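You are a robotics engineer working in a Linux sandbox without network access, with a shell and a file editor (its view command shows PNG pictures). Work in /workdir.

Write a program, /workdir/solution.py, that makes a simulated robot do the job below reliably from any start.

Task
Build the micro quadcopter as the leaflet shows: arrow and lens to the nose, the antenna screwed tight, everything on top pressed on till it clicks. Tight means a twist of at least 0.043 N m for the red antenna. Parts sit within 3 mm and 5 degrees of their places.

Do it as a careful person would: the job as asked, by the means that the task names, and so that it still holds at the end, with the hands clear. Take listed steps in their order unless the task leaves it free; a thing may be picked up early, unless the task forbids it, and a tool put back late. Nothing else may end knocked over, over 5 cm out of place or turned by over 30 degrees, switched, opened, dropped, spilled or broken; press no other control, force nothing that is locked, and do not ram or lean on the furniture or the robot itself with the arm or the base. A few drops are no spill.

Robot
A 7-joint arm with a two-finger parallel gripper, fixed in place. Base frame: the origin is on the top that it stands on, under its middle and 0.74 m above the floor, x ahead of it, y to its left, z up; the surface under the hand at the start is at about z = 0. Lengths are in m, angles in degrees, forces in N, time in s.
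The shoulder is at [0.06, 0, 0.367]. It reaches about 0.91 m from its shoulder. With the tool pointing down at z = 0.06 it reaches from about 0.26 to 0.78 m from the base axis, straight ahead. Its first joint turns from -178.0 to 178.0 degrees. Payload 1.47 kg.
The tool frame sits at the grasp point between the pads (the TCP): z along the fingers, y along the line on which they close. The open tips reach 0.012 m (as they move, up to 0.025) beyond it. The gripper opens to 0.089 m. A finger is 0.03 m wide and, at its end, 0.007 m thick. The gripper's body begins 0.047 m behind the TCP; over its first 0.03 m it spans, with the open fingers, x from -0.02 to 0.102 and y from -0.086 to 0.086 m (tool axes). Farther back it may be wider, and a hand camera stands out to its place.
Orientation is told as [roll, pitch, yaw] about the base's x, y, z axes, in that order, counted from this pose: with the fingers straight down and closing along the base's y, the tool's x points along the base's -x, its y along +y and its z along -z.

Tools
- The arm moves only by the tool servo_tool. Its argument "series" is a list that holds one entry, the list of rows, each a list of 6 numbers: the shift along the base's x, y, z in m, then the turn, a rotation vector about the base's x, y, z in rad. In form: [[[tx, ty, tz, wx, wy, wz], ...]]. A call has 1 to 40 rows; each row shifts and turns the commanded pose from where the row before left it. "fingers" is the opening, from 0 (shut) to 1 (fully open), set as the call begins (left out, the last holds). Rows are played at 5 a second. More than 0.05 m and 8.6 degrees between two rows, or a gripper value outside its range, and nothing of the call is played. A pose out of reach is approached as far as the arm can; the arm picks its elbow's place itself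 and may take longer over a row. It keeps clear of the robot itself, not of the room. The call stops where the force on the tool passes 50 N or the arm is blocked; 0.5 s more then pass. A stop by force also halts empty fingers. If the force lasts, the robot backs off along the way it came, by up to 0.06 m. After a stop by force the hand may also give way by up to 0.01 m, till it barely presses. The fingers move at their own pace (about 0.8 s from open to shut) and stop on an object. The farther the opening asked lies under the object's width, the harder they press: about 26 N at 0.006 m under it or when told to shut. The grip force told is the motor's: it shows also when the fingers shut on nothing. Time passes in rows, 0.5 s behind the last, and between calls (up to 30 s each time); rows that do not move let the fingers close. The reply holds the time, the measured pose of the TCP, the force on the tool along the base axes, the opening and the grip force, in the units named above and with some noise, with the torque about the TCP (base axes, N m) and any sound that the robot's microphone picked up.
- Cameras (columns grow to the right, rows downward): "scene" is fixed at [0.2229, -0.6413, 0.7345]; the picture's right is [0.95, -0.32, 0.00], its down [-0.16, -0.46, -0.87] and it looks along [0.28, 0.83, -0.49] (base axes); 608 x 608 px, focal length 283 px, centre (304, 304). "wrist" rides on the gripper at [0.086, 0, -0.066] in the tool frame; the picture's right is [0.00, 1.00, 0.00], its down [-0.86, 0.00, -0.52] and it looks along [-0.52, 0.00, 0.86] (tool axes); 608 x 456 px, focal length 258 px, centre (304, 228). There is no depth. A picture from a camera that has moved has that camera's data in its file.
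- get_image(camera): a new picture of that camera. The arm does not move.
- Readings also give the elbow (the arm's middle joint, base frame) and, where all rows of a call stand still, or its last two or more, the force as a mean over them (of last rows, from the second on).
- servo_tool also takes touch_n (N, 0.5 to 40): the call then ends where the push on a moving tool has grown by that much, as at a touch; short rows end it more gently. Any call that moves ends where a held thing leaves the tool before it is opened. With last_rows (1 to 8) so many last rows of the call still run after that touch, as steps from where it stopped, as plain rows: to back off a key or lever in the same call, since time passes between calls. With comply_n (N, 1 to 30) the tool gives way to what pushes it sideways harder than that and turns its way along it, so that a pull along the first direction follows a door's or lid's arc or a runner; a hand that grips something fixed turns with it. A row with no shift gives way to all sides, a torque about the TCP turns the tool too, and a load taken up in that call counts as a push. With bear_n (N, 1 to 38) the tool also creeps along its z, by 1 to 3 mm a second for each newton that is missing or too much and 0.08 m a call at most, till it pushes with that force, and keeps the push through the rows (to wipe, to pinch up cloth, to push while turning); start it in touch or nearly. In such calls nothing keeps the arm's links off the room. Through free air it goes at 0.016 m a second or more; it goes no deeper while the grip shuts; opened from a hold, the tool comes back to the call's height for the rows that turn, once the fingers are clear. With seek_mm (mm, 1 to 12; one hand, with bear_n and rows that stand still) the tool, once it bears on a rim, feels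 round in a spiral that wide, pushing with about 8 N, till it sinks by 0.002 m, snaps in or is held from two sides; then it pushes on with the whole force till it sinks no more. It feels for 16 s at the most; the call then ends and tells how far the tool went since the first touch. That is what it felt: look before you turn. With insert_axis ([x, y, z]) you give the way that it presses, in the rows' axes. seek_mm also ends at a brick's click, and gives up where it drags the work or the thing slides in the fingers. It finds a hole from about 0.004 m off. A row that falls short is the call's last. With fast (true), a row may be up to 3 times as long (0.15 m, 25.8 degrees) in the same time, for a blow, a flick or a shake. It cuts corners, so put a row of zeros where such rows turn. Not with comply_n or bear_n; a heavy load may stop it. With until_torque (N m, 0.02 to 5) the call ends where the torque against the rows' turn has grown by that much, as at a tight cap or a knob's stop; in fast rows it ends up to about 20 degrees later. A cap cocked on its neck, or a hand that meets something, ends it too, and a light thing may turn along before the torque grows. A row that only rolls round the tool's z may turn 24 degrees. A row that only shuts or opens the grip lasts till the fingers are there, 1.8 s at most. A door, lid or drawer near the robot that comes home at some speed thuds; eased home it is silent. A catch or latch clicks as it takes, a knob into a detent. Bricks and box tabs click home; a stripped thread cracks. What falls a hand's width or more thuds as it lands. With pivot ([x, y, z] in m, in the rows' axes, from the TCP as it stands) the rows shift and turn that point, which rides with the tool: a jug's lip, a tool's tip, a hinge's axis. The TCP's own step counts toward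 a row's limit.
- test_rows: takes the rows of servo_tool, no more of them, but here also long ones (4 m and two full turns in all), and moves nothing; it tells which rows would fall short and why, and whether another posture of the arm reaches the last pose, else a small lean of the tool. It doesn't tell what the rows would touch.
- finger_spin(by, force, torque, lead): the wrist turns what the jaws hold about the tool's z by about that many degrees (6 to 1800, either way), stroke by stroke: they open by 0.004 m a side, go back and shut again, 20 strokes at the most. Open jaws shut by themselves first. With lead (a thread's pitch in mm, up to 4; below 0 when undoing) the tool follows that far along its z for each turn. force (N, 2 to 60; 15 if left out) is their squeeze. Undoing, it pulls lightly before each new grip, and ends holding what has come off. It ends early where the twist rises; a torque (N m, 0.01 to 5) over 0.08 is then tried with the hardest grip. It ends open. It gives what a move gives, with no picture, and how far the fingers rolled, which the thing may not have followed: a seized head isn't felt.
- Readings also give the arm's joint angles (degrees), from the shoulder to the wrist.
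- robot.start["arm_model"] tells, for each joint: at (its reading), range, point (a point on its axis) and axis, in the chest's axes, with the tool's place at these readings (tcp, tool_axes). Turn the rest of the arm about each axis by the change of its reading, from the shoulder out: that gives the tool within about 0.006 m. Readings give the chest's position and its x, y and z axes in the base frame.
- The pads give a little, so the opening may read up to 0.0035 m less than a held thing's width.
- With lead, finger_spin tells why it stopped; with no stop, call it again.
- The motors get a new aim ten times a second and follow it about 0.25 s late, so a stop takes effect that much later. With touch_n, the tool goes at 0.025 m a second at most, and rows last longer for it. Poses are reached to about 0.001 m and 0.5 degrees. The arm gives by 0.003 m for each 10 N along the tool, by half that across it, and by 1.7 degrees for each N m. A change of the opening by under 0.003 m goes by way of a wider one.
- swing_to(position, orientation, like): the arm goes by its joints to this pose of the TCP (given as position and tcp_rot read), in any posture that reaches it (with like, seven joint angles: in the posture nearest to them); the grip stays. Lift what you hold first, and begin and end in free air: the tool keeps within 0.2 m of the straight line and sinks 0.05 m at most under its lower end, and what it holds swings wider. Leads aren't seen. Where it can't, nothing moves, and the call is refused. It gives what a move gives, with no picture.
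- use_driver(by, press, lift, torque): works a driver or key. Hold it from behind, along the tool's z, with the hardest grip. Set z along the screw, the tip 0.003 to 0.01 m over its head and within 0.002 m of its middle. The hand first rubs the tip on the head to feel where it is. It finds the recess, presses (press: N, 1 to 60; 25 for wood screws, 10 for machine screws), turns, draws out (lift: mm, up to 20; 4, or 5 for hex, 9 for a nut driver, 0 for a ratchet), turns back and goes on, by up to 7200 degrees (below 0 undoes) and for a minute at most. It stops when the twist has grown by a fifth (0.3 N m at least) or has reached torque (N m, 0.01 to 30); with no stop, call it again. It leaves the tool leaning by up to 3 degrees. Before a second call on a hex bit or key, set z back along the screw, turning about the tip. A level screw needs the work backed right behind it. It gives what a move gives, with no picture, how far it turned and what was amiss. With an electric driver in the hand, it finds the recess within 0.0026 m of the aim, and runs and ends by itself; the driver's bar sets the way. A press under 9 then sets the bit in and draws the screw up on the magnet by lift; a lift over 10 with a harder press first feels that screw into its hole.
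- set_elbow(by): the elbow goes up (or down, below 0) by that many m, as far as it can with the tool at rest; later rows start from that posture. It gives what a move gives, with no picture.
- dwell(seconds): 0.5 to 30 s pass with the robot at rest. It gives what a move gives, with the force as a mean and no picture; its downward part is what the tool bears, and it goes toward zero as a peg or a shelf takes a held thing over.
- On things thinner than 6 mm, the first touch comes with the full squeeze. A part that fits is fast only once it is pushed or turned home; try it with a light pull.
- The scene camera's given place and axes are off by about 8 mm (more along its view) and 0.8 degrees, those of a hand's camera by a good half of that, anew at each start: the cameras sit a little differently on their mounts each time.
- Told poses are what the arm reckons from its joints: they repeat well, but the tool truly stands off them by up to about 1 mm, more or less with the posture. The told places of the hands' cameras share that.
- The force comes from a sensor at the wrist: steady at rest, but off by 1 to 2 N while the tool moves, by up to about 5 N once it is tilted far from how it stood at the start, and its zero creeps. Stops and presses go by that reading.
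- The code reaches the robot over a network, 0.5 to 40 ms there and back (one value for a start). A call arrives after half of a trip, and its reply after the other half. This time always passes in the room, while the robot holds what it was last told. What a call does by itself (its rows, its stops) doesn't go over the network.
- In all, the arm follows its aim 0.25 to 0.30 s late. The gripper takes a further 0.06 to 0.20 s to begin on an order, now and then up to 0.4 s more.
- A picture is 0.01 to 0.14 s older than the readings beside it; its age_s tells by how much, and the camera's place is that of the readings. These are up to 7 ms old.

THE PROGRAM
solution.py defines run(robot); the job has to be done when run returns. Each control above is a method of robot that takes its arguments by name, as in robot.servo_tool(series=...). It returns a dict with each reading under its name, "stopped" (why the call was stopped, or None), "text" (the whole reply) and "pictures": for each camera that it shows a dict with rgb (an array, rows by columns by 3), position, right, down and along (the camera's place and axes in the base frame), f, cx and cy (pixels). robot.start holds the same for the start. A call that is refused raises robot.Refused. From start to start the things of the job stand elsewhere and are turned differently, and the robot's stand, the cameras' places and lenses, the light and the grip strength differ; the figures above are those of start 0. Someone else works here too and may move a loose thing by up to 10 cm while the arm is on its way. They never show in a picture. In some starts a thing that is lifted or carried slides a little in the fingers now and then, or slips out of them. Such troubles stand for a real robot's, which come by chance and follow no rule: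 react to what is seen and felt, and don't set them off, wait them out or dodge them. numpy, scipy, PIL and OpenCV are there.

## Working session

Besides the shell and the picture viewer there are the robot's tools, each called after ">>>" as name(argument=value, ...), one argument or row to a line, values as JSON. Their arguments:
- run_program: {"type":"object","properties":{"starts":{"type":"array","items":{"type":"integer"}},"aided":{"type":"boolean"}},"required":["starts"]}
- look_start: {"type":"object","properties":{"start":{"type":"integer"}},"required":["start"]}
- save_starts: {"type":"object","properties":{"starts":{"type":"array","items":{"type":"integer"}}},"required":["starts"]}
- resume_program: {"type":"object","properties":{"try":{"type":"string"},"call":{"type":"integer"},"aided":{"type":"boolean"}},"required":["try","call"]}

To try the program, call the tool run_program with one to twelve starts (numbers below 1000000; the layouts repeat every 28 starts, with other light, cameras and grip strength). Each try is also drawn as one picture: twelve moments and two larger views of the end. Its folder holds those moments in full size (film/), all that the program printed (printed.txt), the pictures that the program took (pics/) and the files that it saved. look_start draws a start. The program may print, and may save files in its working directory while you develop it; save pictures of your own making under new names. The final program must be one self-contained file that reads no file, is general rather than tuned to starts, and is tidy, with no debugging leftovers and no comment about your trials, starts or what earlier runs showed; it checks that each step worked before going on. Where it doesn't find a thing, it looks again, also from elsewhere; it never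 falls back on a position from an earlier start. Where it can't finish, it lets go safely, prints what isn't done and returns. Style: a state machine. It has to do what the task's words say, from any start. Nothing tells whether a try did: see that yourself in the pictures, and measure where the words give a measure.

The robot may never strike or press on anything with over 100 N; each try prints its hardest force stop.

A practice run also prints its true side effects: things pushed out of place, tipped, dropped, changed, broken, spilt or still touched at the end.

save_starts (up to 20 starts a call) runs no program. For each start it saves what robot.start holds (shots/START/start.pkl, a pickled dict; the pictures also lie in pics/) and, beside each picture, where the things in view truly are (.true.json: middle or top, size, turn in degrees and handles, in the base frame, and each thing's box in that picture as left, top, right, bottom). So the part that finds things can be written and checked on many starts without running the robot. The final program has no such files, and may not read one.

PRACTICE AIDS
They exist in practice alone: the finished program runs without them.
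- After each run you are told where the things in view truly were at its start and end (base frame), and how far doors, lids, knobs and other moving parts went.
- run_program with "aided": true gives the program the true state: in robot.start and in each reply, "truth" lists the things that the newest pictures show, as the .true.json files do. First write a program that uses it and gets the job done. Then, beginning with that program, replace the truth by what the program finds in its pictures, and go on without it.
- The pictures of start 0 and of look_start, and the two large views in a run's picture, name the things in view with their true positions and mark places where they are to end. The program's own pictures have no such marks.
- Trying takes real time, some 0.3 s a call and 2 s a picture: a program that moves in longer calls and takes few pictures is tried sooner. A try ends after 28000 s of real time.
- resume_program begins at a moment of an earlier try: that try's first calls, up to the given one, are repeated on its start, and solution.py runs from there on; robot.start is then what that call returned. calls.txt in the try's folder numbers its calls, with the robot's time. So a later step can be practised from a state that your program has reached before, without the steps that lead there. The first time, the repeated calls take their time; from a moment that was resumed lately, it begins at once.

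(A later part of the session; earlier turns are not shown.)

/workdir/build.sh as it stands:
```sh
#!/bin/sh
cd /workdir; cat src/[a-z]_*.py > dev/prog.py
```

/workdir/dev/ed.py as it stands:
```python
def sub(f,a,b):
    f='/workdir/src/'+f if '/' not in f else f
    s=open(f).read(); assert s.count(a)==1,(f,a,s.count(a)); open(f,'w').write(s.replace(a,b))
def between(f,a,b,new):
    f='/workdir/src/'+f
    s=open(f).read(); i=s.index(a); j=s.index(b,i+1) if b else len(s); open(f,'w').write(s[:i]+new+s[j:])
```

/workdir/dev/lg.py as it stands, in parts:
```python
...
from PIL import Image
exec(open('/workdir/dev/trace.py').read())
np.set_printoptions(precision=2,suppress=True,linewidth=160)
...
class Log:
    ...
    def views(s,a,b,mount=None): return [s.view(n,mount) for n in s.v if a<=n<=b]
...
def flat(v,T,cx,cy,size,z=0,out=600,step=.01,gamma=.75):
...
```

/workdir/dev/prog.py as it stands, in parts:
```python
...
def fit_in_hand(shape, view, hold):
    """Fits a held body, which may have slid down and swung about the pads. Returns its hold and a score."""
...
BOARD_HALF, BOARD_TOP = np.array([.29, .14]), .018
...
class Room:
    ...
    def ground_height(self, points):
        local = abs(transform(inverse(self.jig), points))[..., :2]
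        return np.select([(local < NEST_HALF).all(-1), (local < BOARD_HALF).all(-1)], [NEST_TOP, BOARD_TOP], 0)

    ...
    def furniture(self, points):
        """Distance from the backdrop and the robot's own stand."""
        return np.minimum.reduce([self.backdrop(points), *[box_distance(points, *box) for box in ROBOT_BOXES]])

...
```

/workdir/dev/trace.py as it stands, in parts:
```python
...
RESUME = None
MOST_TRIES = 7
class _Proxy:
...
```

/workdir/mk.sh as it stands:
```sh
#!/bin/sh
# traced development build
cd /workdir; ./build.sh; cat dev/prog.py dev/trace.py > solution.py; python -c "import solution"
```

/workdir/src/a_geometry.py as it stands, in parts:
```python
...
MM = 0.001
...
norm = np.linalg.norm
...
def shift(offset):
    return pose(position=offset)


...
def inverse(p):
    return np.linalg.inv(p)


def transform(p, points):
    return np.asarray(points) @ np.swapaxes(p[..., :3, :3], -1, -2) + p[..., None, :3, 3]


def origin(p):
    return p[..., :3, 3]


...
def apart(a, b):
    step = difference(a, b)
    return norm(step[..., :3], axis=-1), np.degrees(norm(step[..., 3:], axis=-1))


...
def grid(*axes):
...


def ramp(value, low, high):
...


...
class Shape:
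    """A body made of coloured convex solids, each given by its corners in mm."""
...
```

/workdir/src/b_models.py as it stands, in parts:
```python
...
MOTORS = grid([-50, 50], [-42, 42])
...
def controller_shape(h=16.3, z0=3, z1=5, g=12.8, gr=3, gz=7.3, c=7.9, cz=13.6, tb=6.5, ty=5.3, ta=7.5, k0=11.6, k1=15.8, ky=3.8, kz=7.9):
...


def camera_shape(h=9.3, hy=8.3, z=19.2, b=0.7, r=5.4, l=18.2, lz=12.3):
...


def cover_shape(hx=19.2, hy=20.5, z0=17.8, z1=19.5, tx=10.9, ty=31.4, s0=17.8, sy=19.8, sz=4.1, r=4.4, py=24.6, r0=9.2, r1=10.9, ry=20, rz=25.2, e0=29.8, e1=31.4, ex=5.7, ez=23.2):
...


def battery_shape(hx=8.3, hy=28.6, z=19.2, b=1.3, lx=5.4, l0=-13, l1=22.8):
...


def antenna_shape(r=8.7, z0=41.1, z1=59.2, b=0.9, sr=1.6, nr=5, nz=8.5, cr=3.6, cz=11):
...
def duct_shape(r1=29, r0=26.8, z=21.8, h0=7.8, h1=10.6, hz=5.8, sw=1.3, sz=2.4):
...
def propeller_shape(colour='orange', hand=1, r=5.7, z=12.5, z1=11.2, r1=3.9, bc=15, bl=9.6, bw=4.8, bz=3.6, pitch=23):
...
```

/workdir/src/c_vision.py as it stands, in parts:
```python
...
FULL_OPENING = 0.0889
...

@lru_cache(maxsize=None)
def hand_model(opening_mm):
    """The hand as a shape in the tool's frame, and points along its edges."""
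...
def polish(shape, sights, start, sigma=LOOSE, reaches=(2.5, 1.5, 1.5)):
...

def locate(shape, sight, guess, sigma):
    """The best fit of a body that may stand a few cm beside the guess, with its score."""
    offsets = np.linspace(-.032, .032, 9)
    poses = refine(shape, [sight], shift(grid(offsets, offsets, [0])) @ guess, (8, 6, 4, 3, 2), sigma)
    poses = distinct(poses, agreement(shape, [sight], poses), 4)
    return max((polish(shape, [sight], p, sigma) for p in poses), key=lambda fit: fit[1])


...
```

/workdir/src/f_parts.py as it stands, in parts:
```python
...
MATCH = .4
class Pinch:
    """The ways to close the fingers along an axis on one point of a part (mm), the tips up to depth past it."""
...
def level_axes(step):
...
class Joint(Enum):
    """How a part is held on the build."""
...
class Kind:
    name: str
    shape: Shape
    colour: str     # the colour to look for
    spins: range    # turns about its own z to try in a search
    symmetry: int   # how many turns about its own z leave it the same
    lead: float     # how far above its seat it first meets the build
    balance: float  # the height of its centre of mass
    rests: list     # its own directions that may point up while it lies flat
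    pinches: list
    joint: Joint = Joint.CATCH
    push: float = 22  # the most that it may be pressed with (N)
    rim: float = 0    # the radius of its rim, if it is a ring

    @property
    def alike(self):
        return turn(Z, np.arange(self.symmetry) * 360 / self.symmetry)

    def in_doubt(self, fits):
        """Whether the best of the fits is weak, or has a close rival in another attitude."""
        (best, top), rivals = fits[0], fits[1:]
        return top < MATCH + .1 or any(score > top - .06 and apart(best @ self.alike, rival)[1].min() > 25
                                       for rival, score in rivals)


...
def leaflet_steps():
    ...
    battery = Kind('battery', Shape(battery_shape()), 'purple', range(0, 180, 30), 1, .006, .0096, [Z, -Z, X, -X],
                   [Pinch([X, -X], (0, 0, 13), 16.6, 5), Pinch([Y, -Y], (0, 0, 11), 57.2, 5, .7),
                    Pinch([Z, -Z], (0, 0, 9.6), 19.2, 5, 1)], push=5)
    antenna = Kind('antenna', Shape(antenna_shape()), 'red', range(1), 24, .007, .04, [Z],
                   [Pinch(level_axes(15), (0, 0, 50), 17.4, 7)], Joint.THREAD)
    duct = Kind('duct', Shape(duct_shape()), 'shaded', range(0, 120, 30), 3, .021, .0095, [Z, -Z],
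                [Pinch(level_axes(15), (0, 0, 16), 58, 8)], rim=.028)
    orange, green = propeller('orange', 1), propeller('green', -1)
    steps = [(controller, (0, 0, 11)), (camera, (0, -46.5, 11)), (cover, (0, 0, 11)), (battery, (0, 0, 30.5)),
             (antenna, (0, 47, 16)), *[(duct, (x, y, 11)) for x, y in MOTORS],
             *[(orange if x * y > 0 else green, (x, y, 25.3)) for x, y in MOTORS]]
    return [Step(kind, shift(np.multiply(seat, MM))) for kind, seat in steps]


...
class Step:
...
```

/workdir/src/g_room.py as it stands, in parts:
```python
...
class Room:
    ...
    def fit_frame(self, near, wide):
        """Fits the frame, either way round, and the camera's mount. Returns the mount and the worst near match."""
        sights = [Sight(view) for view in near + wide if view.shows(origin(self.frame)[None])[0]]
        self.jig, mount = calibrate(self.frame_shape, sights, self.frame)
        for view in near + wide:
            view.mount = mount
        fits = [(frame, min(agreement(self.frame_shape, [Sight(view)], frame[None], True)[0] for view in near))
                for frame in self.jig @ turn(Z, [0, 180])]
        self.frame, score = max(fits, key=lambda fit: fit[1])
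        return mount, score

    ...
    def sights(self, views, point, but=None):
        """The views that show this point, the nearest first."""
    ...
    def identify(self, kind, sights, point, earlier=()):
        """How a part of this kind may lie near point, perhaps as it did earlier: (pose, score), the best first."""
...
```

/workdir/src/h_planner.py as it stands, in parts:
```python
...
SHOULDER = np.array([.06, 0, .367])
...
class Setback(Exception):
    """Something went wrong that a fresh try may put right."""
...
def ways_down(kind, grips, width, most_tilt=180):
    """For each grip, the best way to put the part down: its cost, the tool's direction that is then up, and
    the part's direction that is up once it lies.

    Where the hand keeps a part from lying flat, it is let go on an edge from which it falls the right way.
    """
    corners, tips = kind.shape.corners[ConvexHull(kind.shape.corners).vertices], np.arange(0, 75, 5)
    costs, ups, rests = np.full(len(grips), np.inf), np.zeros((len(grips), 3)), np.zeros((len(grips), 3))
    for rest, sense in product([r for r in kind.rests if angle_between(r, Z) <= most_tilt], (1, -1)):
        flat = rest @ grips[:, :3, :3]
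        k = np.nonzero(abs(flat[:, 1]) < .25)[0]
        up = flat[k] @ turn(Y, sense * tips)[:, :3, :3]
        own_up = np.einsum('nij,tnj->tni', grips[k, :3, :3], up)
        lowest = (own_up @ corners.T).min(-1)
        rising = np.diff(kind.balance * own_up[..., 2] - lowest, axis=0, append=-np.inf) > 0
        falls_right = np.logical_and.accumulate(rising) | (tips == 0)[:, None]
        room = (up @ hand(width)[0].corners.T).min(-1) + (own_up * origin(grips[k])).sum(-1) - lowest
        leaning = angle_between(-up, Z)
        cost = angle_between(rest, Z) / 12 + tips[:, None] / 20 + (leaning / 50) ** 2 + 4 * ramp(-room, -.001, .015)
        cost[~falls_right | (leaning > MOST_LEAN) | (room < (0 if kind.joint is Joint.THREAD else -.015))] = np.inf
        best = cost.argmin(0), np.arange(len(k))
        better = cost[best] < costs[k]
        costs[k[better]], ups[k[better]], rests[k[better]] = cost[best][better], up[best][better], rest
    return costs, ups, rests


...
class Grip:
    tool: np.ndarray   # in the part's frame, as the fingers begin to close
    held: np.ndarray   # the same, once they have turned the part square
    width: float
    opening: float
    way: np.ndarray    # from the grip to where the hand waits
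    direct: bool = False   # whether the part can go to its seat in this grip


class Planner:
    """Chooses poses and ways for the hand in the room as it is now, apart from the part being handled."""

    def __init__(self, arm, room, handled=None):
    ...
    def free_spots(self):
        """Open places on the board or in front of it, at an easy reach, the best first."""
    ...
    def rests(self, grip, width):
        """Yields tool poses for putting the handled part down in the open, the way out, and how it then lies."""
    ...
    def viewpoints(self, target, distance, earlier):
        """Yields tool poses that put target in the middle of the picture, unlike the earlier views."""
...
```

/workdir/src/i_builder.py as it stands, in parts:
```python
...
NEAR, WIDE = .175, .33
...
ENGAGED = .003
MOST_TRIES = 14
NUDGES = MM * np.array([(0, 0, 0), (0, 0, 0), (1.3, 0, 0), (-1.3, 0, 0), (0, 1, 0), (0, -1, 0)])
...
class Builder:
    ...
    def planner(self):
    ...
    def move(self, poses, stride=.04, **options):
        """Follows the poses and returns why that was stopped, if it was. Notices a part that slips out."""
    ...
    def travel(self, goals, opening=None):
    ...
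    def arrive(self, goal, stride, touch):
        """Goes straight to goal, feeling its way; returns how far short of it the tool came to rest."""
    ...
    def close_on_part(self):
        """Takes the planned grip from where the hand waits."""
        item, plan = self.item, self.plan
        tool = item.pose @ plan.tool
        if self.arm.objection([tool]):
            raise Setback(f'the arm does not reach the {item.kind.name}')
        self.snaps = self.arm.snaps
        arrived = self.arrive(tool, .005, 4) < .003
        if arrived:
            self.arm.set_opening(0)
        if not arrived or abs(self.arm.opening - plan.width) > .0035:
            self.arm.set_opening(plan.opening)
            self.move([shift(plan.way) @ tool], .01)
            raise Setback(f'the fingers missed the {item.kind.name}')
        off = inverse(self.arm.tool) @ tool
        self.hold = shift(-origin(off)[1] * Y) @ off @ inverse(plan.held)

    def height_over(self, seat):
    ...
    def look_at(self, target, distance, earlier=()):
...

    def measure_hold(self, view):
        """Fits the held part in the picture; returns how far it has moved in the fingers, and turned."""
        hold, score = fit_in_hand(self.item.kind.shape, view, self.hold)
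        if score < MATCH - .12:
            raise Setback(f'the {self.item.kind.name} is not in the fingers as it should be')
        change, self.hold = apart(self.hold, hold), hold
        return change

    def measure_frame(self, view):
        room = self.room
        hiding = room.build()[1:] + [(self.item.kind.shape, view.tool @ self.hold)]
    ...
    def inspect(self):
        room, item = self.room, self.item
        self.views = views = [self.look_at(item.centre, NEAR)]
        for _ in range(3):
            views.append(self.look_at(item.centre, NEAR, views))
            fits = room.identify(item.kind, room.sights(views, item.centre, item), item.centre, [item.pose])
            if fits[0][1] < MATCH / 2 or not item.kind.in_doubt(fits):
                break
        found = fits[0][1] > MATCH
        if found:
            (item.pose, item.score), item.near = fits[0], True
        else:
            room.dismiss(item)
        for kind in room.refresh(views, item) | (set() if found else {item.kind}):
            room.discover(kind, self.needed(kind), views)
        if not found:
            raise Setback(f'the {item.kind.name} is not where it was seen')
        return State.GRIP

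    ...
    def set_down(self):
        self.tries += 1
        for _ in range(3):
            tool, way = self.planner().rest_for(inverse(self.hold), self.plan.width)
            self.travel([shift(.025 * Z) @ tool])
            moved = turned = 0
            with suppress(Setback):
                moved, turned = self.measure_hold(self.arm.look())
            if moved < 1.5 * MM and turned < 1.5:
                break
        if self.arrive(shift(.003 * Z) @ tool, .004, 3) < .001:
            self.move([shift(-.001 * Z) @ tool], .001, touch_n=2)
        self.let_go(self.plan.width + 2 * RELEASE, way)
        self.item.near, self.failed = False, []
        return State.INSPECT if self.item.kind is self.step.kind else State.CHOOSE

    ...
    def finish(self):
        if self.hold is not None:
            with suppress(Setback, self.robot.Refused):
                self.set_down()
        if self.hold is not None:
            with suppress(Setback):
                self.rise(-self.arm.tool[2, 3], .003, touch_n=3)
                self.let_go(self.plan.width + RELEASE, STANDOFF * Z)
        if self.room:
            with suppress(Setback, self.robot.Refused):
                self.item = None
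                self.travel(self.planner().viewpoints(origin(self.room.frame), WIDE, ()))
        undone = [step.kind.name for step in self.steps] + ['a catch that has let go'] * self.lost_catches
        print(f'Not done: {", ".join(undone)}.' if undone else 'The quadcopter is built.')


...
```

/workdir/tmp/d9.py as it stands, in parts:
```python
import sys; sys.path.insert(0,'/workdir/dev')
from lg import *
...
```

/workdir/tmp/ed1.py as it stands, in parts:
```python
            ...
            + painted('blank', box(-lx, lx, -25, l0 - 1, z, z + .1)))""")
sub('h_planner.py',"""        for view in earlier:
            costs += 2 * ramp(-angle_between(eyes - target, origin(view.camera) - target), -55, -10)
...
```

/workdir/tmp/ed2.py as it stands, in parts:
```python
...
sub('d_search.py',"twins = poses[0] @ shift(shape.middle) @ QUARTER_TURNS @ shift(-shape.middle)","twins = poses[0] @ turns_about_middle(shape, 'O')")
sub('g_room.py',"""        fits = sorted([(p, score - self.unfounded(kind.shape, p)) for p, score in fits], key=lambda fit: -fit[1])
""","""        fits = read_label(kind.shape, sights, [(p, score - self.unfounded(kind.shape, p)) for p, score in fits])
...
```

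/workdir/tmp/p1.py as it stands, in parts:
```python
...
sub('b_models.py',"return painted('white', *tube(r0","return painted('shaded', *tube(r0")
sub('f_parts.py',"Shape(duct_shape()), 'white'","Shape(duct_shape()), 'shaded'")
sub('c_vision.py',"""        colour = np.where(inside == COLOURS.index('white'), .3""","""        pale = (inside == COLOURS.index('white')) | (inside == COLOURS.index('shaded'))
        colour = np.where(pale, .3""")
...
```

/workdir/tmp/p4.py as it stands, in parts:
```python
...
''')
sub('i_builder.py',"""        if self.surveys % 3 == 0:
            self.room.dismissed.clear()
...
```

```bash
cd /workdir && cat > tmp/ed3.py <<'E'
import sys; sys.path.insert(0,'/workdir/dev')
from ed import *
sub('h_planner.py',"""    tool: np.ndarray   # in the part's frame, as the fingers begin to close
    held: np.ndarray   # the same, once they have turned the part square
    width: float
    opening: float
    way: np.ndarray    # from the grip to where the hand waits
    direct: bool = False   # whether the part can go to its seat in this grip
""","""    tool: np.ndarray      # in the part's frame, as the fingers begin to close
    held: np.ndarray      # the same, if they turn the part square
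    width: float
    opening: float
    way: np.ndarray       # from the grip to where the hand waits
    direct: bool = False  # whether the part can go to its seat in this grip

    @property
    def askew(self):
        return apart(self.tool, self.held)[1] > 1
""")
sub('h_planner.py',"k = np.nonzero(abs(flat[:, 1]) < .25)[0]","k = np.nonzero(abs(flat[:, 1]) < .45)[0]")
sub('i_builder.py',"MOST_TRIES = 14","MOST_TRIES = 24")
sub('i_builder.py',"""        if not arrived or abs(self.arm.opening - plan.width) > .0035:
""","""        if not arrived or abs(self.arm.opening - plan.width) > (.3 * plan.width if plan.askew else .0035):
""")
sub('i_builder.py',"""        off = inverse(self.arm.tool) @ tool
        self.hold = shift(-origin(off)[1] * Y) @ off @ inverse(plan.held)
""","""        if plan.askew:
            plan.width = min(plan.width, self.arm.opening)
        off = inverse(self.arm.tool) @ tool
        self.hold = shift(-origin(off)[1] * Y) @ off @ inverse(plan.tool)
""")
sub('i_builder.py',"""    def measure_hold(self, view):
        \"\"\"Fits the held part in the picture; returns how far it has moved in the fingers, and turned.\"\"\"
        hold, score = fit_in_hand(self.item.kind.shape, view, self.hold)
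        if score < MATCH - .12:
            raise Setback(f'the {self.item.kind.name} is not in the fingers as it should be')
        change, self.hold = apart(self.hold, hold), hold
        return change
""","""    def measure_hold(self, view):
        \"\"\"Fits the held part in the picture; returns how far it has moved in the fingers, and turned.\"\"\"
        guesses = [self.hold, inverse(self.plan.held)] if self.plan.askew else [self.hold]
        hold, score = best_fit(fit_in_hand(self.item.kind.shape, view, guess) for guess in guesses)
        moved, turned = apart(self.hold, hold)
        if score < (MATCH / 2 if moved < 1.5 * MM else MATCH - .12):
            raise Setback(f'the {self.item.kind.name} is not in the fingers as it should be')
        self.hold = hold
        return moved, turned
""")
sub('c_vision.py',"""def locate(shape, sight, guess, sigma):""","""def best_fit(fits):
    return max(fits, key=lambda fit: fit[1])


def locate(shape, sight, guess, sigma):""")
sub('c_vision.py',"return max((polish(shape, [sight], p, sigma) for p in poses), key=lambda fit: fit[1])","return best_fit(polish(shape, [sight], p, sigma) for p in poses)")
sub('g_room.py',"self.frame, score = max(fits, key=lambda fit: fit[1])","self.frame, score = best_fit(fits)")
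sub('i_builder.py',"""        self.views = views = [self.look_at(item.centre, NEAR)]
        for _ in range(3):
            views.append(self.look_at(item.centre, NEAR, views))
            fits = room.identify(item.kind, room.sights(views, item.centre, item), item.centre, [item.pose])
            if fits[0][1] < MATCH / 2 or not item.kind.in_doubt(fits):
                break
        found = fits[0][1] > MATCH
""","""        self.views = views = []
        fits = [(item.pose, 0)]
        with suppress(Setback):
            views.append(self.look_at(item.centre, NEAR))
            for _ in range(3):
                views.append(self.look_at(item.centre, NEAR, views))
                fits = room.identify(item.kind, room.sights(views, item.centre, item), item.centre, [item.pose])
                if fits[0][1] < MATCH / 2 or not item.kind.in_doubt(fits):
                    break
        found = fits[0][1] > MATCH
""")
sub('i_builder.py',"""        if self.arrive(shift(.003 * Z) @ tool, .004, 3) < .001:
""","""        if not self.move([shift(.003 * Z) @ tool], .004, touch_n=3):
""")
sub('i_builder.py',"self.travel(self.planner().viewpoints(origin(self.room.frame), WIDE, ()))","self.travel(self.planner().viewpoints(origin(self.room.frame), WIDE, ()), FULL_OPENING)")
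between('f_parts.py',"@lru_cache\ndef leaflet_steps():","    steps = [",'''def controller_kind():
    pinches = [Pinch(level_axes(90), (0, 0, 4), 32.6, 2.5),
               *[Pinch([X, -X], (0, y, 4), 32.6, 2.5, cost=1) for y in (-9, 9)],
               *[Pinch([Y, -Y], (x, 0, 4), 32.6, 2.5, cost=1) for x in (-9, 9)]]
    return Kind('flight controller', Shape(controller_shape()), 'circuit', pinches, rests=[Z, -Z],
                spins=range(0, 90, 30), symmetry=1, lead=.0096, balance=.0062, joint=Joint.PINS, push=10)


def camera_kind():
    pinches = [Pinch([X, -X], (0, 0, 12), 18.6, 5),
               Pinch([Y, -Y], (0, -5, 12.3), 26.5, 5, cost=1),
               Pinch([Z, -Z], (0, 0, 9.6), 19.2, 5, cost=1)]
    return Kind('camera', Shape(camera_shape()), 'blue', pinches, rests=[Z, -Z, X, -X, -Y],
                spins=range(0, 90, 30), symmetry=1, lead=.005, balance=.0098)


def cover_kind():
    pinches = [Pinch([X, -X], (0, 0, 15), 38.4, 8),
               Pinch([Y, -Y], (0, 0, 20.5), 62.8, 6, cost=1),
               *[Pinch([X, -X], (0, y, 16), 38.4, 2, cost=1.5) for y in (-14, 14)]]
    return Kind('cover', Shape(cover_shape()), 'yellow', pinches, rests=[Z, -Z, X, -X],
                spins=range(0, 180, 30), symmetry=2, lead=.013, balance=.015)


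def battery_kind():
    pinches = [Pinch([X, -X], (0, 0, 13), 16.6, 5),
               Pinch([Y, -Y], (0, 0, 11), 57.2, 5, cost=.7),
               Pinch([Z, -Z], (0, 0, 9.6), 19.2, 5, cost=1)]
    return Kind('battery', Shape(battery_shape()), 'purple', pinches, rests=[Z, -Z, X, -X],
                spins=range(0, 180, 30), symmetry=1, lead=.006, balance=.0096, push=5)


def antenna_kind():
    return Kind('antenna', Shape(antenna_shape()), 'red', [Pinch(level_axes(15), (0, 0, 50), 17.4, 7)], rests=[Z],
                spins=range(1), symmetry=24, lead=.007, balance=.04, joint=Joint.THREAD)


def duct_kind():
    return Kind('duct', Shape(duct_shape()), 'shaded', [Pinch(level_axes(15), (0, 0, 16), 58, 8)], rests=[Z, -Z],
                spins=range(0, 120, 30), symmetry=3, lead=.021, balance=.0095, rim=.028)


def propeller_kind(colour, sense):
    pinches = [Pinch([Y, -Y], (0, 0, 7.5), 11.4, 4),
               Pinch([Y, -Y], (0, 0, 3.5), 11.4, 2, cost=1),
               Pinch(level_axes(60)[[1, 2, 4, 5]], (0, 0, 10.2), 11.4, 2, cost=2.5),
               Pinch([X, -X], (0, 0, 3.6), 49.2, 4, cost=3),
               Pinch([Z, -Z], (0, 0, 6.2), 12.5, 3, cost=3),
               Pinch(level_axes(30)[[0, 1, 5, 6, 7, 11]], (0, 0, 10.4), 11.4, 2, cost=5)]
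    return Kind(f'{colour} propeller', Shape(propeller_shape(colour, sense)), colour, pinches, rests=[Z],
                spins=range(0, 180, 30), symmetry=2, lead=.007, balance=.0055)


@lru_cache
def leaflet_steps():
    """The leaflet's steps in order: what goes on, and its seat on the frame (mm)."""
    duct, orange, green = duct_kind(), propeller_kind('orange', 1), propeller_kind('green', -1)
''')
between('f_parts.py',"    steps = [","    return [Step(",'''    steps = [(controller_kind(), (0, 0, 11)),
             (camera_kind(), (0, -46.5, 11)),
             (cover_kind(), (0, 0, 11)),
             (battery_kind(), (0, 0, 30.5)),
             (antenna_kind(), (0, 47, 16)),
             *[(duct, (x, y, 11)) for x, y in MOTORS],
             *[(orange if x * y > 0 else green, (x, y, 25.3)) for x, y in MOTORS]]
''')
between('f_parts.py',"    colour: str     # the","    joint: Joint = ",'''    colour: str       # the colour to look for
    pinches: list
    rests: list       # its own directions that may point up while it lies flat
    spins: range      # turns about its own z to try in a search
    symmetry: int     # how many turns about its own z leave it the same
    lead: float       # how far above its seat it first meets the build
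    balance: float    # the height of its centre of mass
''')
sub('/workdir/dev/trace.py',"MOST_TRIES = 7","MOST_TRIES = 12")
E
python tmp/ed3.py && ./build.sh && cat tmp/d9.py tmp/c3.py; grep -n "^==\|!!\|grip_for\|hold moved" runs/021_start9/trace.txt | tail -42 | cut -c1-170
```

```text
import sys; sys.path.insert(0,'/workdir/dev')
from lg import *
import collections
def why(b):
    P=b.planner(); item=b.item; print(item.kind.name,fmt(item.pose))
    for pinch in item.kind.pinches:
        T=item.pose@pinch.tools; k=lean(T)<MOST_LEAN; n0=k.sum(); T=T[k]; G=pinch.tools[k]
        k=P.room.clearance(transform(T,hand(pinch.width)[0].corners)).min(1)>.7*MM; n1=k.sum(); T=T[k]; G=G[k]
        if not len(T): print(pinch.width,n0,n1); continue
        j,e=P.arm.kinematics.solve(T); r=P.reachable(T); rp=P.reachable(T,True)
        c=np.array([P.clear(t,pinch.width) for t in T]); w=np.array([cc and any(P.way_out(t,pinch.width+g,item) is not None for g in (.016,.011,.007)) for t,cc in zip(T,c)])
        print(pinch.width,'lean ok',n0,'corners',n1,'ik',e.sum(),'reach',r.sum(),'passing',rp.sum(),'clear',c.sum(),'way',w.sum(),'way&ik',(w&e).sum(),'way&pass',(w&rp).sum(),'way&reach',(w&r).sum())
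        seen=set()
        for i in np.nonzero(w)[0]:
            key=(round(lean(T[i])/5),round(heading(T[i])/10))
            if key not in seen: seen.add(key); print('     lean',round(lean(T[i])),'head',round(heading(T[i])),j[i].round(),e[i],rp[i],r[i],'err',apart(P.arm.kinematics.forward(j[i:i+1])[0][0],T[i])[0].round(3))
if __name__=='__main__':
    L=Log(sys.argv[1])
    for n in sys.argv[2:]: why(L.builder(int(n),'grip'))
import sys; sys.path.insert(0,'/workdir/dev')
from sim import *
seed=int(sys.argv[1]); rng=np.random.default_rng(seed); T0=time.time()
def settle(kind,room,xy,R):
    C=np.vstack([kind.shape.corners,kind.shape.cloud[::4]])-(0,0,kind.balance)
    def need(R):
        p=C@np.swapaxes(R,-1,-2)+(*xy,0); return (room.ground_height(p)-p[...,2]).max(-1)
    D=turn(turn(Z,np.arange(0,360,22.5))[:,:3,0],1)[0,:,:3,:3] if 0 else Rotation.from_rotvec(np.radians(1.5)*turn(Z,np.arange(0,360,22.5))[:,:3,0]).as_matrix()
    for _ in range(150):
        h=need(D@R); k=h.argmin()
        if h[k]>=need(R)-1e-7: break
        R=D[k]@R
    return pose(R,(*xy,need(R)))@shift((0,0,-kind.balance))
scenes={n:scene(n) for n in (21,1,10,17,19,2,25,27,4)}
bad=tot=0
while time.time()-T0<float(sys.argv[2]):
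    n=rng.choice(list(scenes)); arm,r0=scenes[n]; i=rng.choice([0,1,2,3,4,5,8,9,12]) if len(sys.argv)<4 else int(sys.argv[3]); step=steps[i]; kind=step.kind
    room=Room(r0.frame); room.leaflet=r0.leaflet; room.loose=list(r0.loose)
    for s in steps[:i+1]:
        its=[x for x in room.loose if x.kind is s.kind]
        if its: room.loose.remove(its[0])
        if s is not step: room.built.append(Item(s.kind,room.frame@s.seat))
    xy=transform(room.jig,[[rng.uniform(-.35,.35),rng.uniform(-.2,.14),0]])[0,:2]
    if not .27<norm(xy)<.85: continue
    T=settle(kind,room,xy,Rotation.random(random_state=rng).as_matrix() if rng.random()<.7 else turn(Z,rng.uniform(0,360))[:3,:3]); item=Item(kind,T)
    if room.on_build(item.cloud).any() or room.furniture(item.cloud).min()<.015 or room.furniture(item.cloud+.06*Z).min()<0 or KDTree(room.obstacles()[:,:3]).query(item.cloud)[0].min()<.015: continue
    room.loose.append(item); put(arm,shift(origin(room.frame)+.15*Z)@turn(Z,azimuth(origin(room.frame))+180)@FINGERS_DOWN)
    loc=(inverse(room.jig)@T)[:3,3].round(3); t=time.time()
    ok,odd,out=handle(arm,room,item,step); tot+=1; bad+=not ok
    if not ok or out.count('down')>2: print('OK ' if ok else 'BAD',n,i,loc,out,'%.0fs'%(time.time()-t),flush=True)
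    if not ok: pickle.dump((n,i,T),open(f'/workdir/tmp/bad_{seed}_{tot}.pkl','wb'))
print(bad,'of',tot)
523:  hold moved 0.22 turned 0.4 score 0.55 part (474.9,238.6,71.2) tilt 0.3 yaw -0.6
534:== check #440 t=744.6 tries=0 built=11 green propeller (474.4,238.0,51.5) tilt 0.2 yaw -0.1 score 0.80
537:== choose #441 t=744.6 tries=0 built=12 
538:== inspect #441 t=744.6 tries=0 built=12 orange propeller (582.4,204.8,25.3) tilt 93.3 yaw 127.2 score 0.60
543:== grip #447 t=751.9 tries=0 built=12 orange propeller (582.3,204.6,25.0) tilt 92.0 yaw -52.2 score 0.66
544:  grip_for 0.3s direct=False w=11.4 open=27.4 lean=8 slant=90 heading=16 at=[  0.  -22.9  22.9]
553:  hold moved 0.34 turned 0.2 score 0.38 part (585.6,199.0,64.5) tilt 91.9 yaw -51.4
554:== set_down #456 t=762.9 tries=0 built=12 orange propeller (582.4,204.5,24.8) tilt 91.8 yaw -51.6 score 0.66
556:  !! set_down: the orange propeller slipped out of the fingers
557:== find_fallen #458 t=764.5 tries=2 built=12 orange propeller (586.4,193.9,62.5) tilt 86.5 yaw -47.4 score 0.66
565:== choose #465 t=772.3 tries=2 built=12 
566:== inspect #465 t=772.3 tries=2 built=12 orange propeller (575.1,214.0,31.3) tilt 178.8 yaw 130.7 score 0.80
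571:== grip #471 t=780.3 tries=2 built=12 orange propeller (575.3,214.0,31.6) tilt 179.9 yaw -49.3 score 0.83
572:  grip_for 0.2s direct=False w=11.4 open=27.4 lean=60 slant=120 heading=110 at=[ 16.8  -0.  -13.1]
582:  hold moved 0.17 turned 0.3 score 0.70 part (575.2,214.4,71.1) tilt 179.0 yaw -49.0
583:== set_down #481 t=791.4 tries=2 built=12 orange propeller (575.5,213.9,31.7) tilt 179.0 yaw -49.2 score 0.83
586:  hold moved 0.10 turned 0.2 score 0.39 part (587.4,186.4,80.5) tilt 64.9 yaw 79.8
591:== inspect #488 t=802.7 tries=3 built=12 orange propeller (586.5,185.2,53.2) tilt 65.0 yaw 79.4 score 0.83
600:== grip #500 t=823.5 tries=3 built=12 orange propeller (583.3,129.8,13.7) tilt 179.3 yaw 15.2 score 0.72
601:  grip_for 0.9s direct=False w=49.2 open=75.2 lean=1 slant=180 heading=73 at=[ -0.   12.5 -15.1]
610:  !! grip: the fingers missed the orange propeller
611:== choose #509 t=837.4 tries=4 built=12 orange propeller (583.3,129.9,13.8) tilt 179.6 yaw 15.3 score 0.72
612:== inspect #509 t=837.4 tries=4 built=12 orange propeller (583.3,129.9,13.8) tilt 179.6 yaw 15.3 score 0.72
617:== grip #515 t=844.0 tries=4 built=12 orange propeller (597.5,115.5,7.2) tilt 88.6 yaw -110.8 score 0.62
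618:  grip_for 1.2s None
619:  !! grip: there is no grip on the orange propeller
620:== choose #515 t=844.0 tries=5 built=12 
621:== inspect #515 t=844.0 tries=5 built=12 orange propeller (597.5,115.5,7.2) tilt 88.6 yaw -110.8 score 0.62
626:== grip #521 t=852.5 tries=5 built=12 orange propeller (597.4,115.6,7.1) tilt 90.9 yaw 69.3 score 0.58
627:  grip_for 1.4s None
628:  !! grip: there is no grip on the orange propeller
629:== choose #521 t=852.5 tries=6 built=12 
630:== inspect #521 t=852.5 tries=6 built=12 orange propeller (597.4,115.6,7.1) tilt 90.9 yaw 69.3 score 0.58
635:== grip #527 t=861.2 tries=6 built=12 orange propeller (597.5,115.7,7.0) tilt 88.7 yaw -110.8 score 0.62
636:  grip_for 1.1s None
637:  !! grip: there is no grip on the orange propeller
638:== choose #527 t=861.2 tries=7 built=12 
639:== inspect #527 t=861.2 tries=7 built=12 orange propeller (597.5,115.7,7.0) tilt 88.7 yaw -110.8 score 0.62
644:== grip #533 t=869.6 tries=7 built=12 orange propeller (597.4,115.7,7.0) tilt 91.0 yaw 69.5 score 0.58
645:  grip_for 1.0s None
646:  !! grip: there is no grip on the orange propeller
647:== finish #533 t=869.6 tries=8 built=12 
```

```bash
cd /workdir && cat > tmp/ed4.py <<'E'
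import sys; sys.path.insert(0,'/workdir/dev')
from ed import *
between('h_planner.py',"    def free_spots(self):","    def rests(self, grip, width):",'''    def free_spots(self):
        """Open places on the board or in front of it, at an easy reach and off its edges, the best first."""
        local = np.vstack([grid(np.arange(-.24, .25, .02), np.arange(-.1, .07, .02), [0]),
                           grid(np.arange(-.3, .31, .02), [-.185], [0])])
        local = local[abs(local[:, :2]).max(1) > .11]
        spots = transform(self.room.jig, local)
        spots[:, 2] = self.room.ground_height(spots)
        space = np.minimum(self.tree.query(spots)[0], self.room.furniture(spots + .07 * Z) - .03)
        reach = norm((spots - SHOULDER)[:, :2], axis=1)
        inset = (BOARD_HALF - abs(local[:, :2])).min(1)
        merit = np.minimum(space, .085) - .15 * np.maximum(abs(reach - .5) - .06, 0) + .02 * ramp(inset, .02, .08)
        order = np.argsort(-merit)
        return spots[order][space[order] > .04]

''')
E
python tmp/ed4.py && ./build.sh && python tmp/d9.py 021_start9 515 | head -40; cat dev/sim.py | head -70
```

```text
orange propeller (597.5,115.5,7.2) tilt 88.6 yaw -110.8
0.0114 0 0
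0.0114 0 0
0.0114 210 0
0.0492 546 0
0.0125 lean ok 546 corners 148 ik 142 reach 142 passing 142 clear 121 way 102 way&ik 102 way&pass 102 way&reach 102
     lean 3 head -123 [ 10.  43.   2. 110.   4.  27. 118.] True True True err 0.0
     lean 17 head -123 [ 20.  50.  -4.  95. -13.  48. 137.] True True True err 0.0
     lean 27 head -123 [ 24.  55.  -5.  85. -18.  60. 142.] True True True err 0.0
     lean 37 head -123 [ 27.  63.  -5.  72. -21.  74. 145.] True True True err 0.0
     lean 47 head -123 [ 29.  73.  -6.  56. -24.  88. 144.] True True True err 0.0
     lean 37 head 57 [ 26.  63.  -5.  73. -21.  74. -36.] True True True err 0.0
     lean 27 head 57 [ 23.  55.  -5.  85. -18.  60. -38.] True True True err 0.0
     lean 17 head 57 [ 20.  50.  -4.  95. -13.  48. -43.] True True True err 0.0
     lean 7 head 57 [ 15.  45.  -2. 103.  -6.  37. -50.] True True True err 0.0
     lean 43 head 57 [ -21.   48.   24.  114.   68.   26. -138.] True True True err 0.0
     lean 53 head 57 [ -23.   50.   22.  112.   77.   36. -150.] True True True err 0.0
     lean 63 head 57 [ -25.   55.   19.  110.   82.   48. -158.] True True True err 0.0
0.0114 lean ok 546 corners 52 ik 26 reach 26 passing 28 clear 40 way 0 way&ik 0 way&pass 0 way&reach 0
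import sys; sys.path.insert(0,'/workdir/dev')
from off import *
cal=pickle.load(open('/workdir/tmp/cal.pkl','rb')); res=pickle.load(open('/workdir/tmp/fits.pkl','rb')); steps=leaflet_steps()
kinds=list(dict.fromkeys(s.kind for s in steps)); K={k.name:k for k in kinds}
class Fake:
    def __init__(s,start): s.start=start
    def test_rows(s,series): return {}
def put(arm,T):
    arm.reading=dict(arm.reading,position=origin(T),tcp_rot=Rotation.from_matrix((T@FINGERS_DOWN)[:3,:3]).as_euler('xyz',degrees=True))
def scene(n):
    f=[f for f in RUNS if f.endswith('t%s/log.pkl'%n)][-1]
    start,shots,parts,things=load(f); B,m,g=cal[f]; arm=Arm(Fake(start)); room=Room(B); put(arm,shift(origin(B)+.12*Z)@turn(Z,azimuth(origin(B))+180)@FINGERS_DOWN)
    L=[x for x in things if 'leaflet' in x['name']][0]; room.leaflet=shift([*L['centre'][:2],0])@turn(Z,L['yaw'])
    for ff,t,T,s in res:
        if ff==f:
            k=[k for k in kinds if k.name in t['name']][0]; fl=room.laid_flat(k,T)
            room.loose.append(Item(k,T if fl is None else fl))
    return arm,room
def fall(kind,Q,room):
    C=kind.shape.corners-(0,0,kind.balance); up=Q[2,:3].copy(); D=directions(40)
    h=lambda u:-(u@C.T).min(-1)
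    for _ in range(400):
        U=unit(up+.02*D); k=h(U).argmin()
        if h(U[k])>=h(up)-1e-7: break
        up=U[k]
    c=origin(Q@shift((0,0,kind.balance))); Q=shift(c)@align(Q[:3,:3]@up,Z)@shift(-c)@Q; p=transform(Q,kind.shape.corners)
    return shift(-(p[:,2]-room.ground_height(p)).min()*Z)@Q
def handle(arm,room,item,step):
    B=room.frame
    out='%s r%.2f tilt%d:'%(step.kind.name[:6],norm(item.centre-SHOULDER),angle_between(item.pose[:3,2],Z)); odd=False; ok=False
    for n in range(5):
        P=Planner(arm,room,item); v=next(P.viewpoints(item.centre,NEAR,()),None)
        if v is None or not Planner(arm,room).route(v,FULL_OPENING): out+=' NOVIEW'; odd=True
        else: put(arm,v)
        G=P.grip_for(step,[])
        if G is None: out+=' NOGRIP'; odd=True; break
        T=item.pose@G.tool
        out+=' [w%d+%d lean%d slant%d head%d]'%(G.width*1000,(G.opening-G.width)*1000+.1,lean(T),lean(G.tool),heading(T))
        odd|=lean(T)>25 or not G.direct
        if not Planner(arm,room).route(shift(G.way)@T,G.opening): out+=' NOROUTE'; odd=True
        put(arm,shift(G.way)@T)
        if G.direct:
            seat,way=P.seat_for(step,G.tool,G.width); goal=shift((step.kind.lead+.012)*Z)@B@seat@G.tool
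            if not P.route(goal,G.width,inverse(G.tool)): out+=' NOCARRY'; odd=True
            put(arm,goal); ok=True; break
        try: put(arm,shift(G.way)@T); sk=apart(G.tool,G.held)[1]>1; G.tool=G.held; out+=' SKEW'*int(sk); tool,way=P.rest_for(G.tool,G.width)
        except Setback: out+=' NOREST'; break
        if not P.route(shift(.025*Z)@tool,G.width,inverse(G.tool)): out+=' NOCARRY'
        put(arm,shift(way)@tool); Q=tool@inverse(G.tool); p=transform(Q,item.kind.shape.corners)
        out+=' down lean%d tilt%d drop%d'%(lean(tool),angle_between(Q[:3,2],Z),1e3*(p[:,2]-room.ground_height(p)).min())
        item.pose=fall(item.kind,Q,room); out+=' ->%d'%angle_between(item.pose[:3,2],Z)
    return ok and 'NO' not in out,odd,out
```

```bash
cd /workdir && export OMP_NUM_THREADS=1 OPENBLAS_NUM_THREADS=1; (timeout 300 python tmp/c3.py 101 150 9 > tmp/o1.txt 2>&1 &) ; timeout 300 python tmp/c3.py 102 150 > tmp/o2.txt 2>&1; sleep 15; cat tmp/o1.txt tmp/o2.txt | cut -c1-330; ./mk.sh; python -m pyflakes dev/prog.py 2>&1 | head
```

```text
BAD 17 9 [-0.08 -0.15 -0.01] orange r0.47 tilt153: NOGRIP 1s
OK  17 9 [-0.08  0.14  0.01] orange r0.61 tilt179: [w11+11 lean9 slant170 head161] down lean0 tilt170 drop0 ->179 [w11+16 lean0 slant180 head-62] down lean0 tilt180 drop0 ->180 [w11+16 lean49 slant130 head-121] down lean64 tilt65 drop0 ->0 [w11+16 lean0 slant0 head57] 3s
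BAD 21 9 [ 0.34 -0.03 -0.02] orange r0.87 tilt90: NOGRIP 1s
OK  27 9 [0.16 0.12 0.  ] orange r0.71 tilt144: [w11+26 lean10 slant152 head-72] SKEW down lean0 tilt160 drop0 ->179 [w11+16 lean0 slant180 head-63] down lean0 tilt180 drop0 ->180 [w11+16 lean50 slant130 head-122] down lean64 tilt65 drop0 ->0 [w11+16 lean0 slant0 head76] 4s
BAD 27 9 [-0.31 -0.01 -0.02] orange r0.45 tilt110: NOGRIP 1s
BAD 1 9 [ 0.3   0.07 -0.01] orange r0.84 tilt179: NOGRIP 1s
BAD 27 9 [-0.1  -0.17 -0.02] orange r0.44 tilt90: NOGRIP 1s
BAD 1 9 [ 0.3   0.08 -0.02] orange r0.84 tilt90: NOGRIP 1s
OK  1 9 [0.15 0.08 0.  ] orange r0.72 tilt144: [w11+26 lean10 slant152 head69] SKEW down lean0 tilt160 drop0 ->179 [w11+16 lean0 slant180 head-2] down lean0 tilt180 drop0 ->180 [w11+16 lean49 slant130 head-121] down lean64 tilt65 drop0 ->0 [w11+16 lean0 slant0 head57] 4s
OK  4 9 [0.14 0.06 0.  ] orange r0.70 tilt144: [w11+26 lean9 slant152 head56] SKEW down lean0 tilt160 drop0 ->179 [w11+16 lean0 slant180 head-2] down lean0 tilt180 drop0 ->180 [w11+16 lean50 slant130 head-121] down lean64 tilt65 drop0 ->0 [w11+16 lean0 slant0 head57] 3s
6 of 113
OK  27 12 [-0.31  0.04 -0.01] orange r0.48 tilt154: [w11+7 lean10 slant160 head60] down lean0 tilt160 drop0 ->179 [w11+16 lean0 slant180 head-63] down lean0 tilt180 drop0 ->180 [w11+16 lean50 slant130 head-122] down lean64 tilt65 drop0 ->0 [w11+16 lean0 slant0 head76] 3s
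BAD 25 12 [ 0.15 -0.16 -0.01] orange r0.64 tilt143: NOGRIP 1s
BAD 1 2 [ 0.33  0.1  -0.  ] cover r0.86 tilt179: NOGRIP 1s
OK  2 12 [-0.16 -0.03  0.01] orange r0.43 tilt179: [w11+11 lean20 slant160 head54] down lean0 tilt160 drop0 ->179 [w11+16 lean0 slant180 head6] down lean0 tilt180 drop0 ->180 [w11+16 lean50 slant130 head-83] down lean64 tilt65 drop0 ->0 [w11+16 lean0 slant0 head66] 4s
2 of 124
python3.13: No module named pyflakes
```

```bash
cd /workdir && export OMP_NUM_THREADS=1 OPENBLAS_NUM_THREADS=1; python - <<'E'
import sys; sys.path.insert(0,'/workdir/dev')
from ed import *
sub('f_parts.py',"""colour, pinches, rests=[Z],
                spins=range(0, 180, 30), symmetry=2, lead=.007""","""colour, pinches, rests=[Z, -Z, Y, -Y],
                spins=range(0, 180, 30), symmetry=2, lead=.007""")
E
./build.sh; grep -h -A14 "grip_for.*w=49.2" runs/0[12]*/trace.txt | grep -E "grip_for|fingers': 0.0|!!|hold moved" | cut -c1-200 | head -40; sed -i "s/if not ok or out.count('down')>2:/if not ok or out.count('down')>int(os.environ.get('D',2)):/; s/^seed=/import os\nseed=/" tmp/c3.py; (D=1 timeout 300 python tmp/c3.py 101 100 9 > tmp/o1.txt 2>&1 &) ; D=1 timeout 300 python tmp/c3.py 103 100 12 > tmp/o2.txt 2>&1; sleep 10; cat tmp/o1.txt tmp/o2.txt | cut -c1-330
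```

```text
  grip_for 0.2s direct=False w=49.2 open=65.2 lean=3 slant=90 heading=162 at=[  0.  -19.7  13.6]
  #512 t=820.9 servo_tool 1 {'fingers': 0.0} p=[0.591, 0.2289, 0.0441] rot=[-5.0, -1.7, 5.0] F=[-0.2, -0.7, 1.2] w=0.0481 g=27.9 j=[-2, 52, 30, 97, -44, 43, -132]
  hold moved 3.60 turned 12.6 score 0.49 part (604.7,231.3,66.9) tilt 97.7 yaw 104.7
  hold moved 0.36 turned 0.7 score 0.65 part (632.6,128.4,53.4) tilt 34.1 yaw -38.8
  grip_for 0.9s direct=False w=49.2 open=75.2 lean=1 slant=180 heading=73 at=[ -0.   12.5 -15.1]
  #507 t=834.0 servo_tool 1 {'fingers': 0.0} p=[0.5896, 0.11, 0.0298] rot=[0.4, 0.0, -95.6] F=[2.8, -7.3, 1.0] w=0.0148 g=27.6 j=[8, 43, 4, 110, -6, 27, -68]
  !! grip: the fingers missed the orange propeller
BAD 17 9 [-0.08 -0.15 -0.01] orange r0.47 tilt153: NOGRIP 1s
OK  17 9 [-0.08  0.14  0.01] orange r0.61 tilt179: [w49+16 lean39 slant140 head72] down lean15 tilt125 drop0 ->90 [w11+16 lean4 slant90 head-4] down lean50 tilt40 drop0 ->0 [w11+16 lean0 slant0 head-32] 2s
BAD 21 9 [ 0.34 -0.03 -0.02] orange r0.87 tilt90: NOGRIP 1s
OK  4 9 [-0.14 -0.07 -0.  ] orange r0.45 tilt89: [w12+16 lean5 slant89 head-46] down lean9 tilt90 drop0 ->90 [w49+16 lean60 slant29 head88] down lean0 tilt29 drop0 ->0 [w11+16 lean0 slant0 head-86] 2s
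OK  27 9 [0.16 0.12 0.  ] orange r0.71 tilt144: [w49+26 lean8 slant136 head-149] SKEW down lean15 tilt125 drop0 ->90 [w11+16 lean4 slant90 head-5] down lean50 tilt40 drop0 ->0 [w11+16 lean0 slant0 head46] 2s
OK  21 9 [ 0.02 -0.18 -0.01] orange r0.57 tilt144: [w49+26 lean8 slant136 head60] SKEW down lean24 tilt115 drop0 ->90 [w49+16 lean4 slant89 head-57] down lean54 tilt35 drop0 ->0 [w11+16 lean0 slant0 head12] 3s
OK  1 9 [-0.09 -0.07 -0.  ] orange r0.48 tilt90: [w12+7 lean23 slant89 head60] down lean19 tilt90 drop0 ->90 [w49+16 lean39 slant50 head-52] down lean9 tilt40 drop0 ->0 [w11+16 lean0 slant0 head87] 2s
BAD 27 9 [-0.31 -0.01 -0.02] orange r0.45 tilt110: NOGRIP 1s
BAD 1 9 [ 0.3   0.07 -0.01] orange r0.84 tilt179: NOGRIP 1s
OK  21 9 [ 0.33 -0.09 -0.02] orange r0.84 tilt89: [w12+16 lean26 slant90 head-48] down lean29 tilt90 drop0 ->90 [w49+16 lean0 slant89 head-46] down lean50 tilt39 drop0 ->0 [w11+16 lean0 slant0 head-7] 2s
BAD 27 9 [-0.1  -0.17 -0.02] orange r0.44 tilt90: NOGRIP 1s
BAD 1 9 [ 0.3   0.08 -0.02] orange r0.84 tilt90: NOGRIP 1s
OK  1 9 [0.15 0.08 0.  ] orange r0.72 tilt144: [w49+26 lean17 slant127 head-3] SKEW down lean14 tilt115 drop0 ->90 [w49+16 lean4 slant89 head15] down lean54 tilt35 drop0 ->0 [w11+16 lean0 slant0 head-32] 2s
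OK  27 9 [ 0.29  0.04 -0.  ] orange r0.77 tilt94: [w12+16 lean5 slant90 head-31] down lean34 tilt90 drop0 ->89 [w49+16 lean4 slant89 head145] down lean54 tilt35 drop0 ->0 [w11+16 lean0 slant0 head-33] 2s
OK  1 9 [0.12 0.06 0.01] orange r0.69 tilt179: [w49+16 lean9 slant170 head54] down lean39 tilt130 drop0 ->90 [w49+16 lean4 slant89 head54] down lean54 tilt35 drop0 ->0 [w11+16 lean0 slant0 head-32] 1s
OK  4 9 [0.14 0.06 0.  ] orange r0.70 tilt144: [w49+26 lean18 slant127 head-17] SKEW down lean14 tilt115 drop0 ->89 [w49+16 lean4 slant89 head16] down lean54 tilt35 drop0 ->0 [w11+16 lean0 slant0 head-32] 2s
OK  17 9 [ 0.21 -0.05  0.01] orange r0.71 tilt179: [w49+16 lean9 slant170 head22] down lean39 tilt130 drop0 ->90 [w49+16 lean4 slant89 head135] down lean54 tilt35 drop0 ->0 [w11+16 lean0 slant0 head-32] 1s
OK  10 9 [ 0.21 -0.06  0.  ] orange r0.75 tilt143: [w49+26 lean17 slant127 head-82] SKEW down lean14 tilt115 drop0 ->90 [w11+16 lean4 slant90 head1] down lean50 tilt40 drop0 ->0 [w11+16 lean0 slant0 head-27] 2s
OK  27 9 [ 0.16 -0.13  0.  ] orange r0.60 tilt144: [w49+16 lean43 slant110 head-60] down lean9 tilt100 drop0 ->89 [w49+16 lean4 slant89 head-4] down lean54 tilt35 drop0 ->0 [w11+16 lean0 slant0 head-33] 1s
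6 of 107
OK  17 12 [ 0.3   0.03 -0.01] orange r0.80 tilt89: [w12+16 lean10 slant89 head-26] down lean30 tilt90 drop0 ->90 [w49+16 lean0 slant89 head-32] down lean50 tilt39 drop0 ->0 [w11+16 lean0 slant0 head-32] 1s
OK  1 12 [-0.34  0.01 -0.02] orange r0.46 tilt90: [w12+16 lean15 slant90 head-38] down lean19 tilt90 drop0 ->90 [w49+16 lean0 slant89 head86] down lean50 tilt39 drop0 ->0 [w11+16 lean0 slant0 head-32] 2s
OK  1 12 [-0.02  0.14  0.01] orange r0.64 tilt179: [w49+16 lean10 slant170 head19] down lean45 tilt124 drop0 ->90 [w49+16 lean4 slant89 head-123] down lean54 tilt35 drop0 ->0 [w11+16 lean0 slant0 head-32] 2s
OK  2 12 [0.11 0.1  0.01] orange r0.63 tilt179: [w49+16 lean40 slant140 head-85] down lean14 tilt125 drop0 ->90 [w49+16 lean4 slant89 head-34] down lean54 tilt34 drop0 ->0 [w11+16 lean0 slant0 head-23] 1s
OK  1 12 [-0.26 -0.03 -0.  ] orange r0.44 tilt89: [w12+16 lean5 slant90 head40] down lean9 tilt90 drop0 ->90 [w49+16 lean0 slant89 head86] down lean50 tilt39 drop0 ->0 [w11+16 lean0 slant0 head-32] 1s
OK  4 12 [-0.22  0.11  0.01] orange r0.54 tilt179: [w11+11 lean0 slant180 head84] down lean0 tilt180 drop0 ->180 [w49+16 lean40 slant140 head-85] down lean14 tilt125 drop0 ->90 [w49+16 lean4 slant89 head-23] down lean54 tilt35 drop0 ->0 [w11+16 lean0 slant0 head-32] 2s
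OK  10 12 [-0.25 -0.07  0.01] orange r0.43 tilt179: [w49+16 lean9 slant170 head-72] down lean39 tilt130 drop0 ->90 [w49+16 lean4 slant89 head59] down lean64 tilt25 drop0 ->0 [w11+16 lean0 slant0 head-7] 2s
OK  2 12 [-0.18  0.09  0.01] orange r0.51 tilt179: [w49+16 lean10 slant170 head79] down lean39 tilt130 drop0 ->90 [w49+16 lean4 slant89 head-154] down lean54 tilt34 drop0 ->0 [w11+16 lean0 slant0 head-23] 1s
OK  17 12 [ 0.05 -0.16 -0.01] orange r0.56 tilt133: [w11+7 lean29 slant140 head86] down lean40 tilt180 drop0 ->180 [w49+16 lean50 slant130 head48] down lean14 tilt115 drop0 ->90 [w11+16 lean4 slant90 head-3] down lean50 tilt40 drop0 ->0 [w11+16 lean0 slant0 head-32] 2s
OK  1 12 [ 0.34 -0.02 -0.01] orange r0.83 tilt179: [w11+16 lean9 slant170 head-19] down lean9 tilt180 drop0 ->180 [w49+16 lean50 slant130 head88] down lean14 tilt115 drop0 ->90 [w11+16 lean4 slant90 head-3] down lean50 tilt40 drop0 ->0 [w11+16 lean0 slant0 head-32] 2s
OK  17 12 [-0.17 -0.04 -0.  ] orange r0.45 tilt90: [w12+16 lean6 slant90 head73] down lean9 tilt90 drop0 ->90 [w49+16 lean0 slant89 head86] down lean50 tilt39 drop0 ->0 [w11+16 lean0 slant0 head-32] 1s
OK  2 12 [-0.01  0.12  0.01] orange r0.59 tilt146: [w49+26 lean10 slant136 head-147] SKEW down lean25 tilt115 drop0 ->90 [w11+16 lean4 slant90 head5] down lean50 tilt40 drop0 ->0 [w11+16 lean0 slant0 head36] 2s
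OK  27 12 [-0.25  0.02 -0.  ] orange r0.46 tilt89: [w12+16 lean5 slant90 head28] down lean9 tilt90 drop0 ->90 [w49+16 lean60 slant29 head86] down lean0 tilt29 drop0 ->0 [w11+16 lean0 slant0 head-87] 2s
BAD 1 12 [ 0.31  0.04 -0.02] orange r0.84 tilt90: NOGRIP 1s
OK  21 12 [ 0.28 -0.03 -0.  ] orange r0.82 tilt90: [w12+16 lean15 slant89 head51] down lean19 tilt90 drop0 ->90 [w49+16 lean0 slant89 head-147] down lean50 tilt39 drop0 ->0 [w11+16 lean0 slant0 head-7] 2s
OK  19 12 [0.11 0.09 0.  ] orange r0.69 tilt144: [w49+26 lean8 slant136 head-42] SKEW down lean15 tilt125 drop0 ->90 [w11+16 lean4 slant90 head-4] down lean50 tilt40 drop0 ->0 [w11+16 lean0 slant0 head-32] 2s
OK  2 12 [-0.16  0.12 -0.  ] orange r0.54 tilt90: [w12+16 lean3 slant90 head154] down lean0 tilt90 drop0 ->90 [w49+16 lean59 slant29 head83] down lean0 tilt29 drop0 ->0 [w11+16 lean0 slant0 head82] 2s
BAD 19 12 [-0.3  -0.02 -0.02] orange r0.45 tilt119: NOGRIP 1s
OK  17 12 [-0.12 -0.17 -0.02] orange r0.45 tilt89: [w12+16 lean16 slant90 head-40] down lean19 tilt90 drop0 ->90 [w49+16 lean60 slant29 head88] down lean0 tilt29 drop0 ->0 [w11+16 lean0 slant0 head-86] 2s
2 of 117
```

```bash
cd /workdir && ./mk.sh && rm -rf tmp/src_022 && cp -r src tmp/src_022 && python -c "import ast;ast.parse(open('solution.py').read())"
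```

```text
(no output)
```

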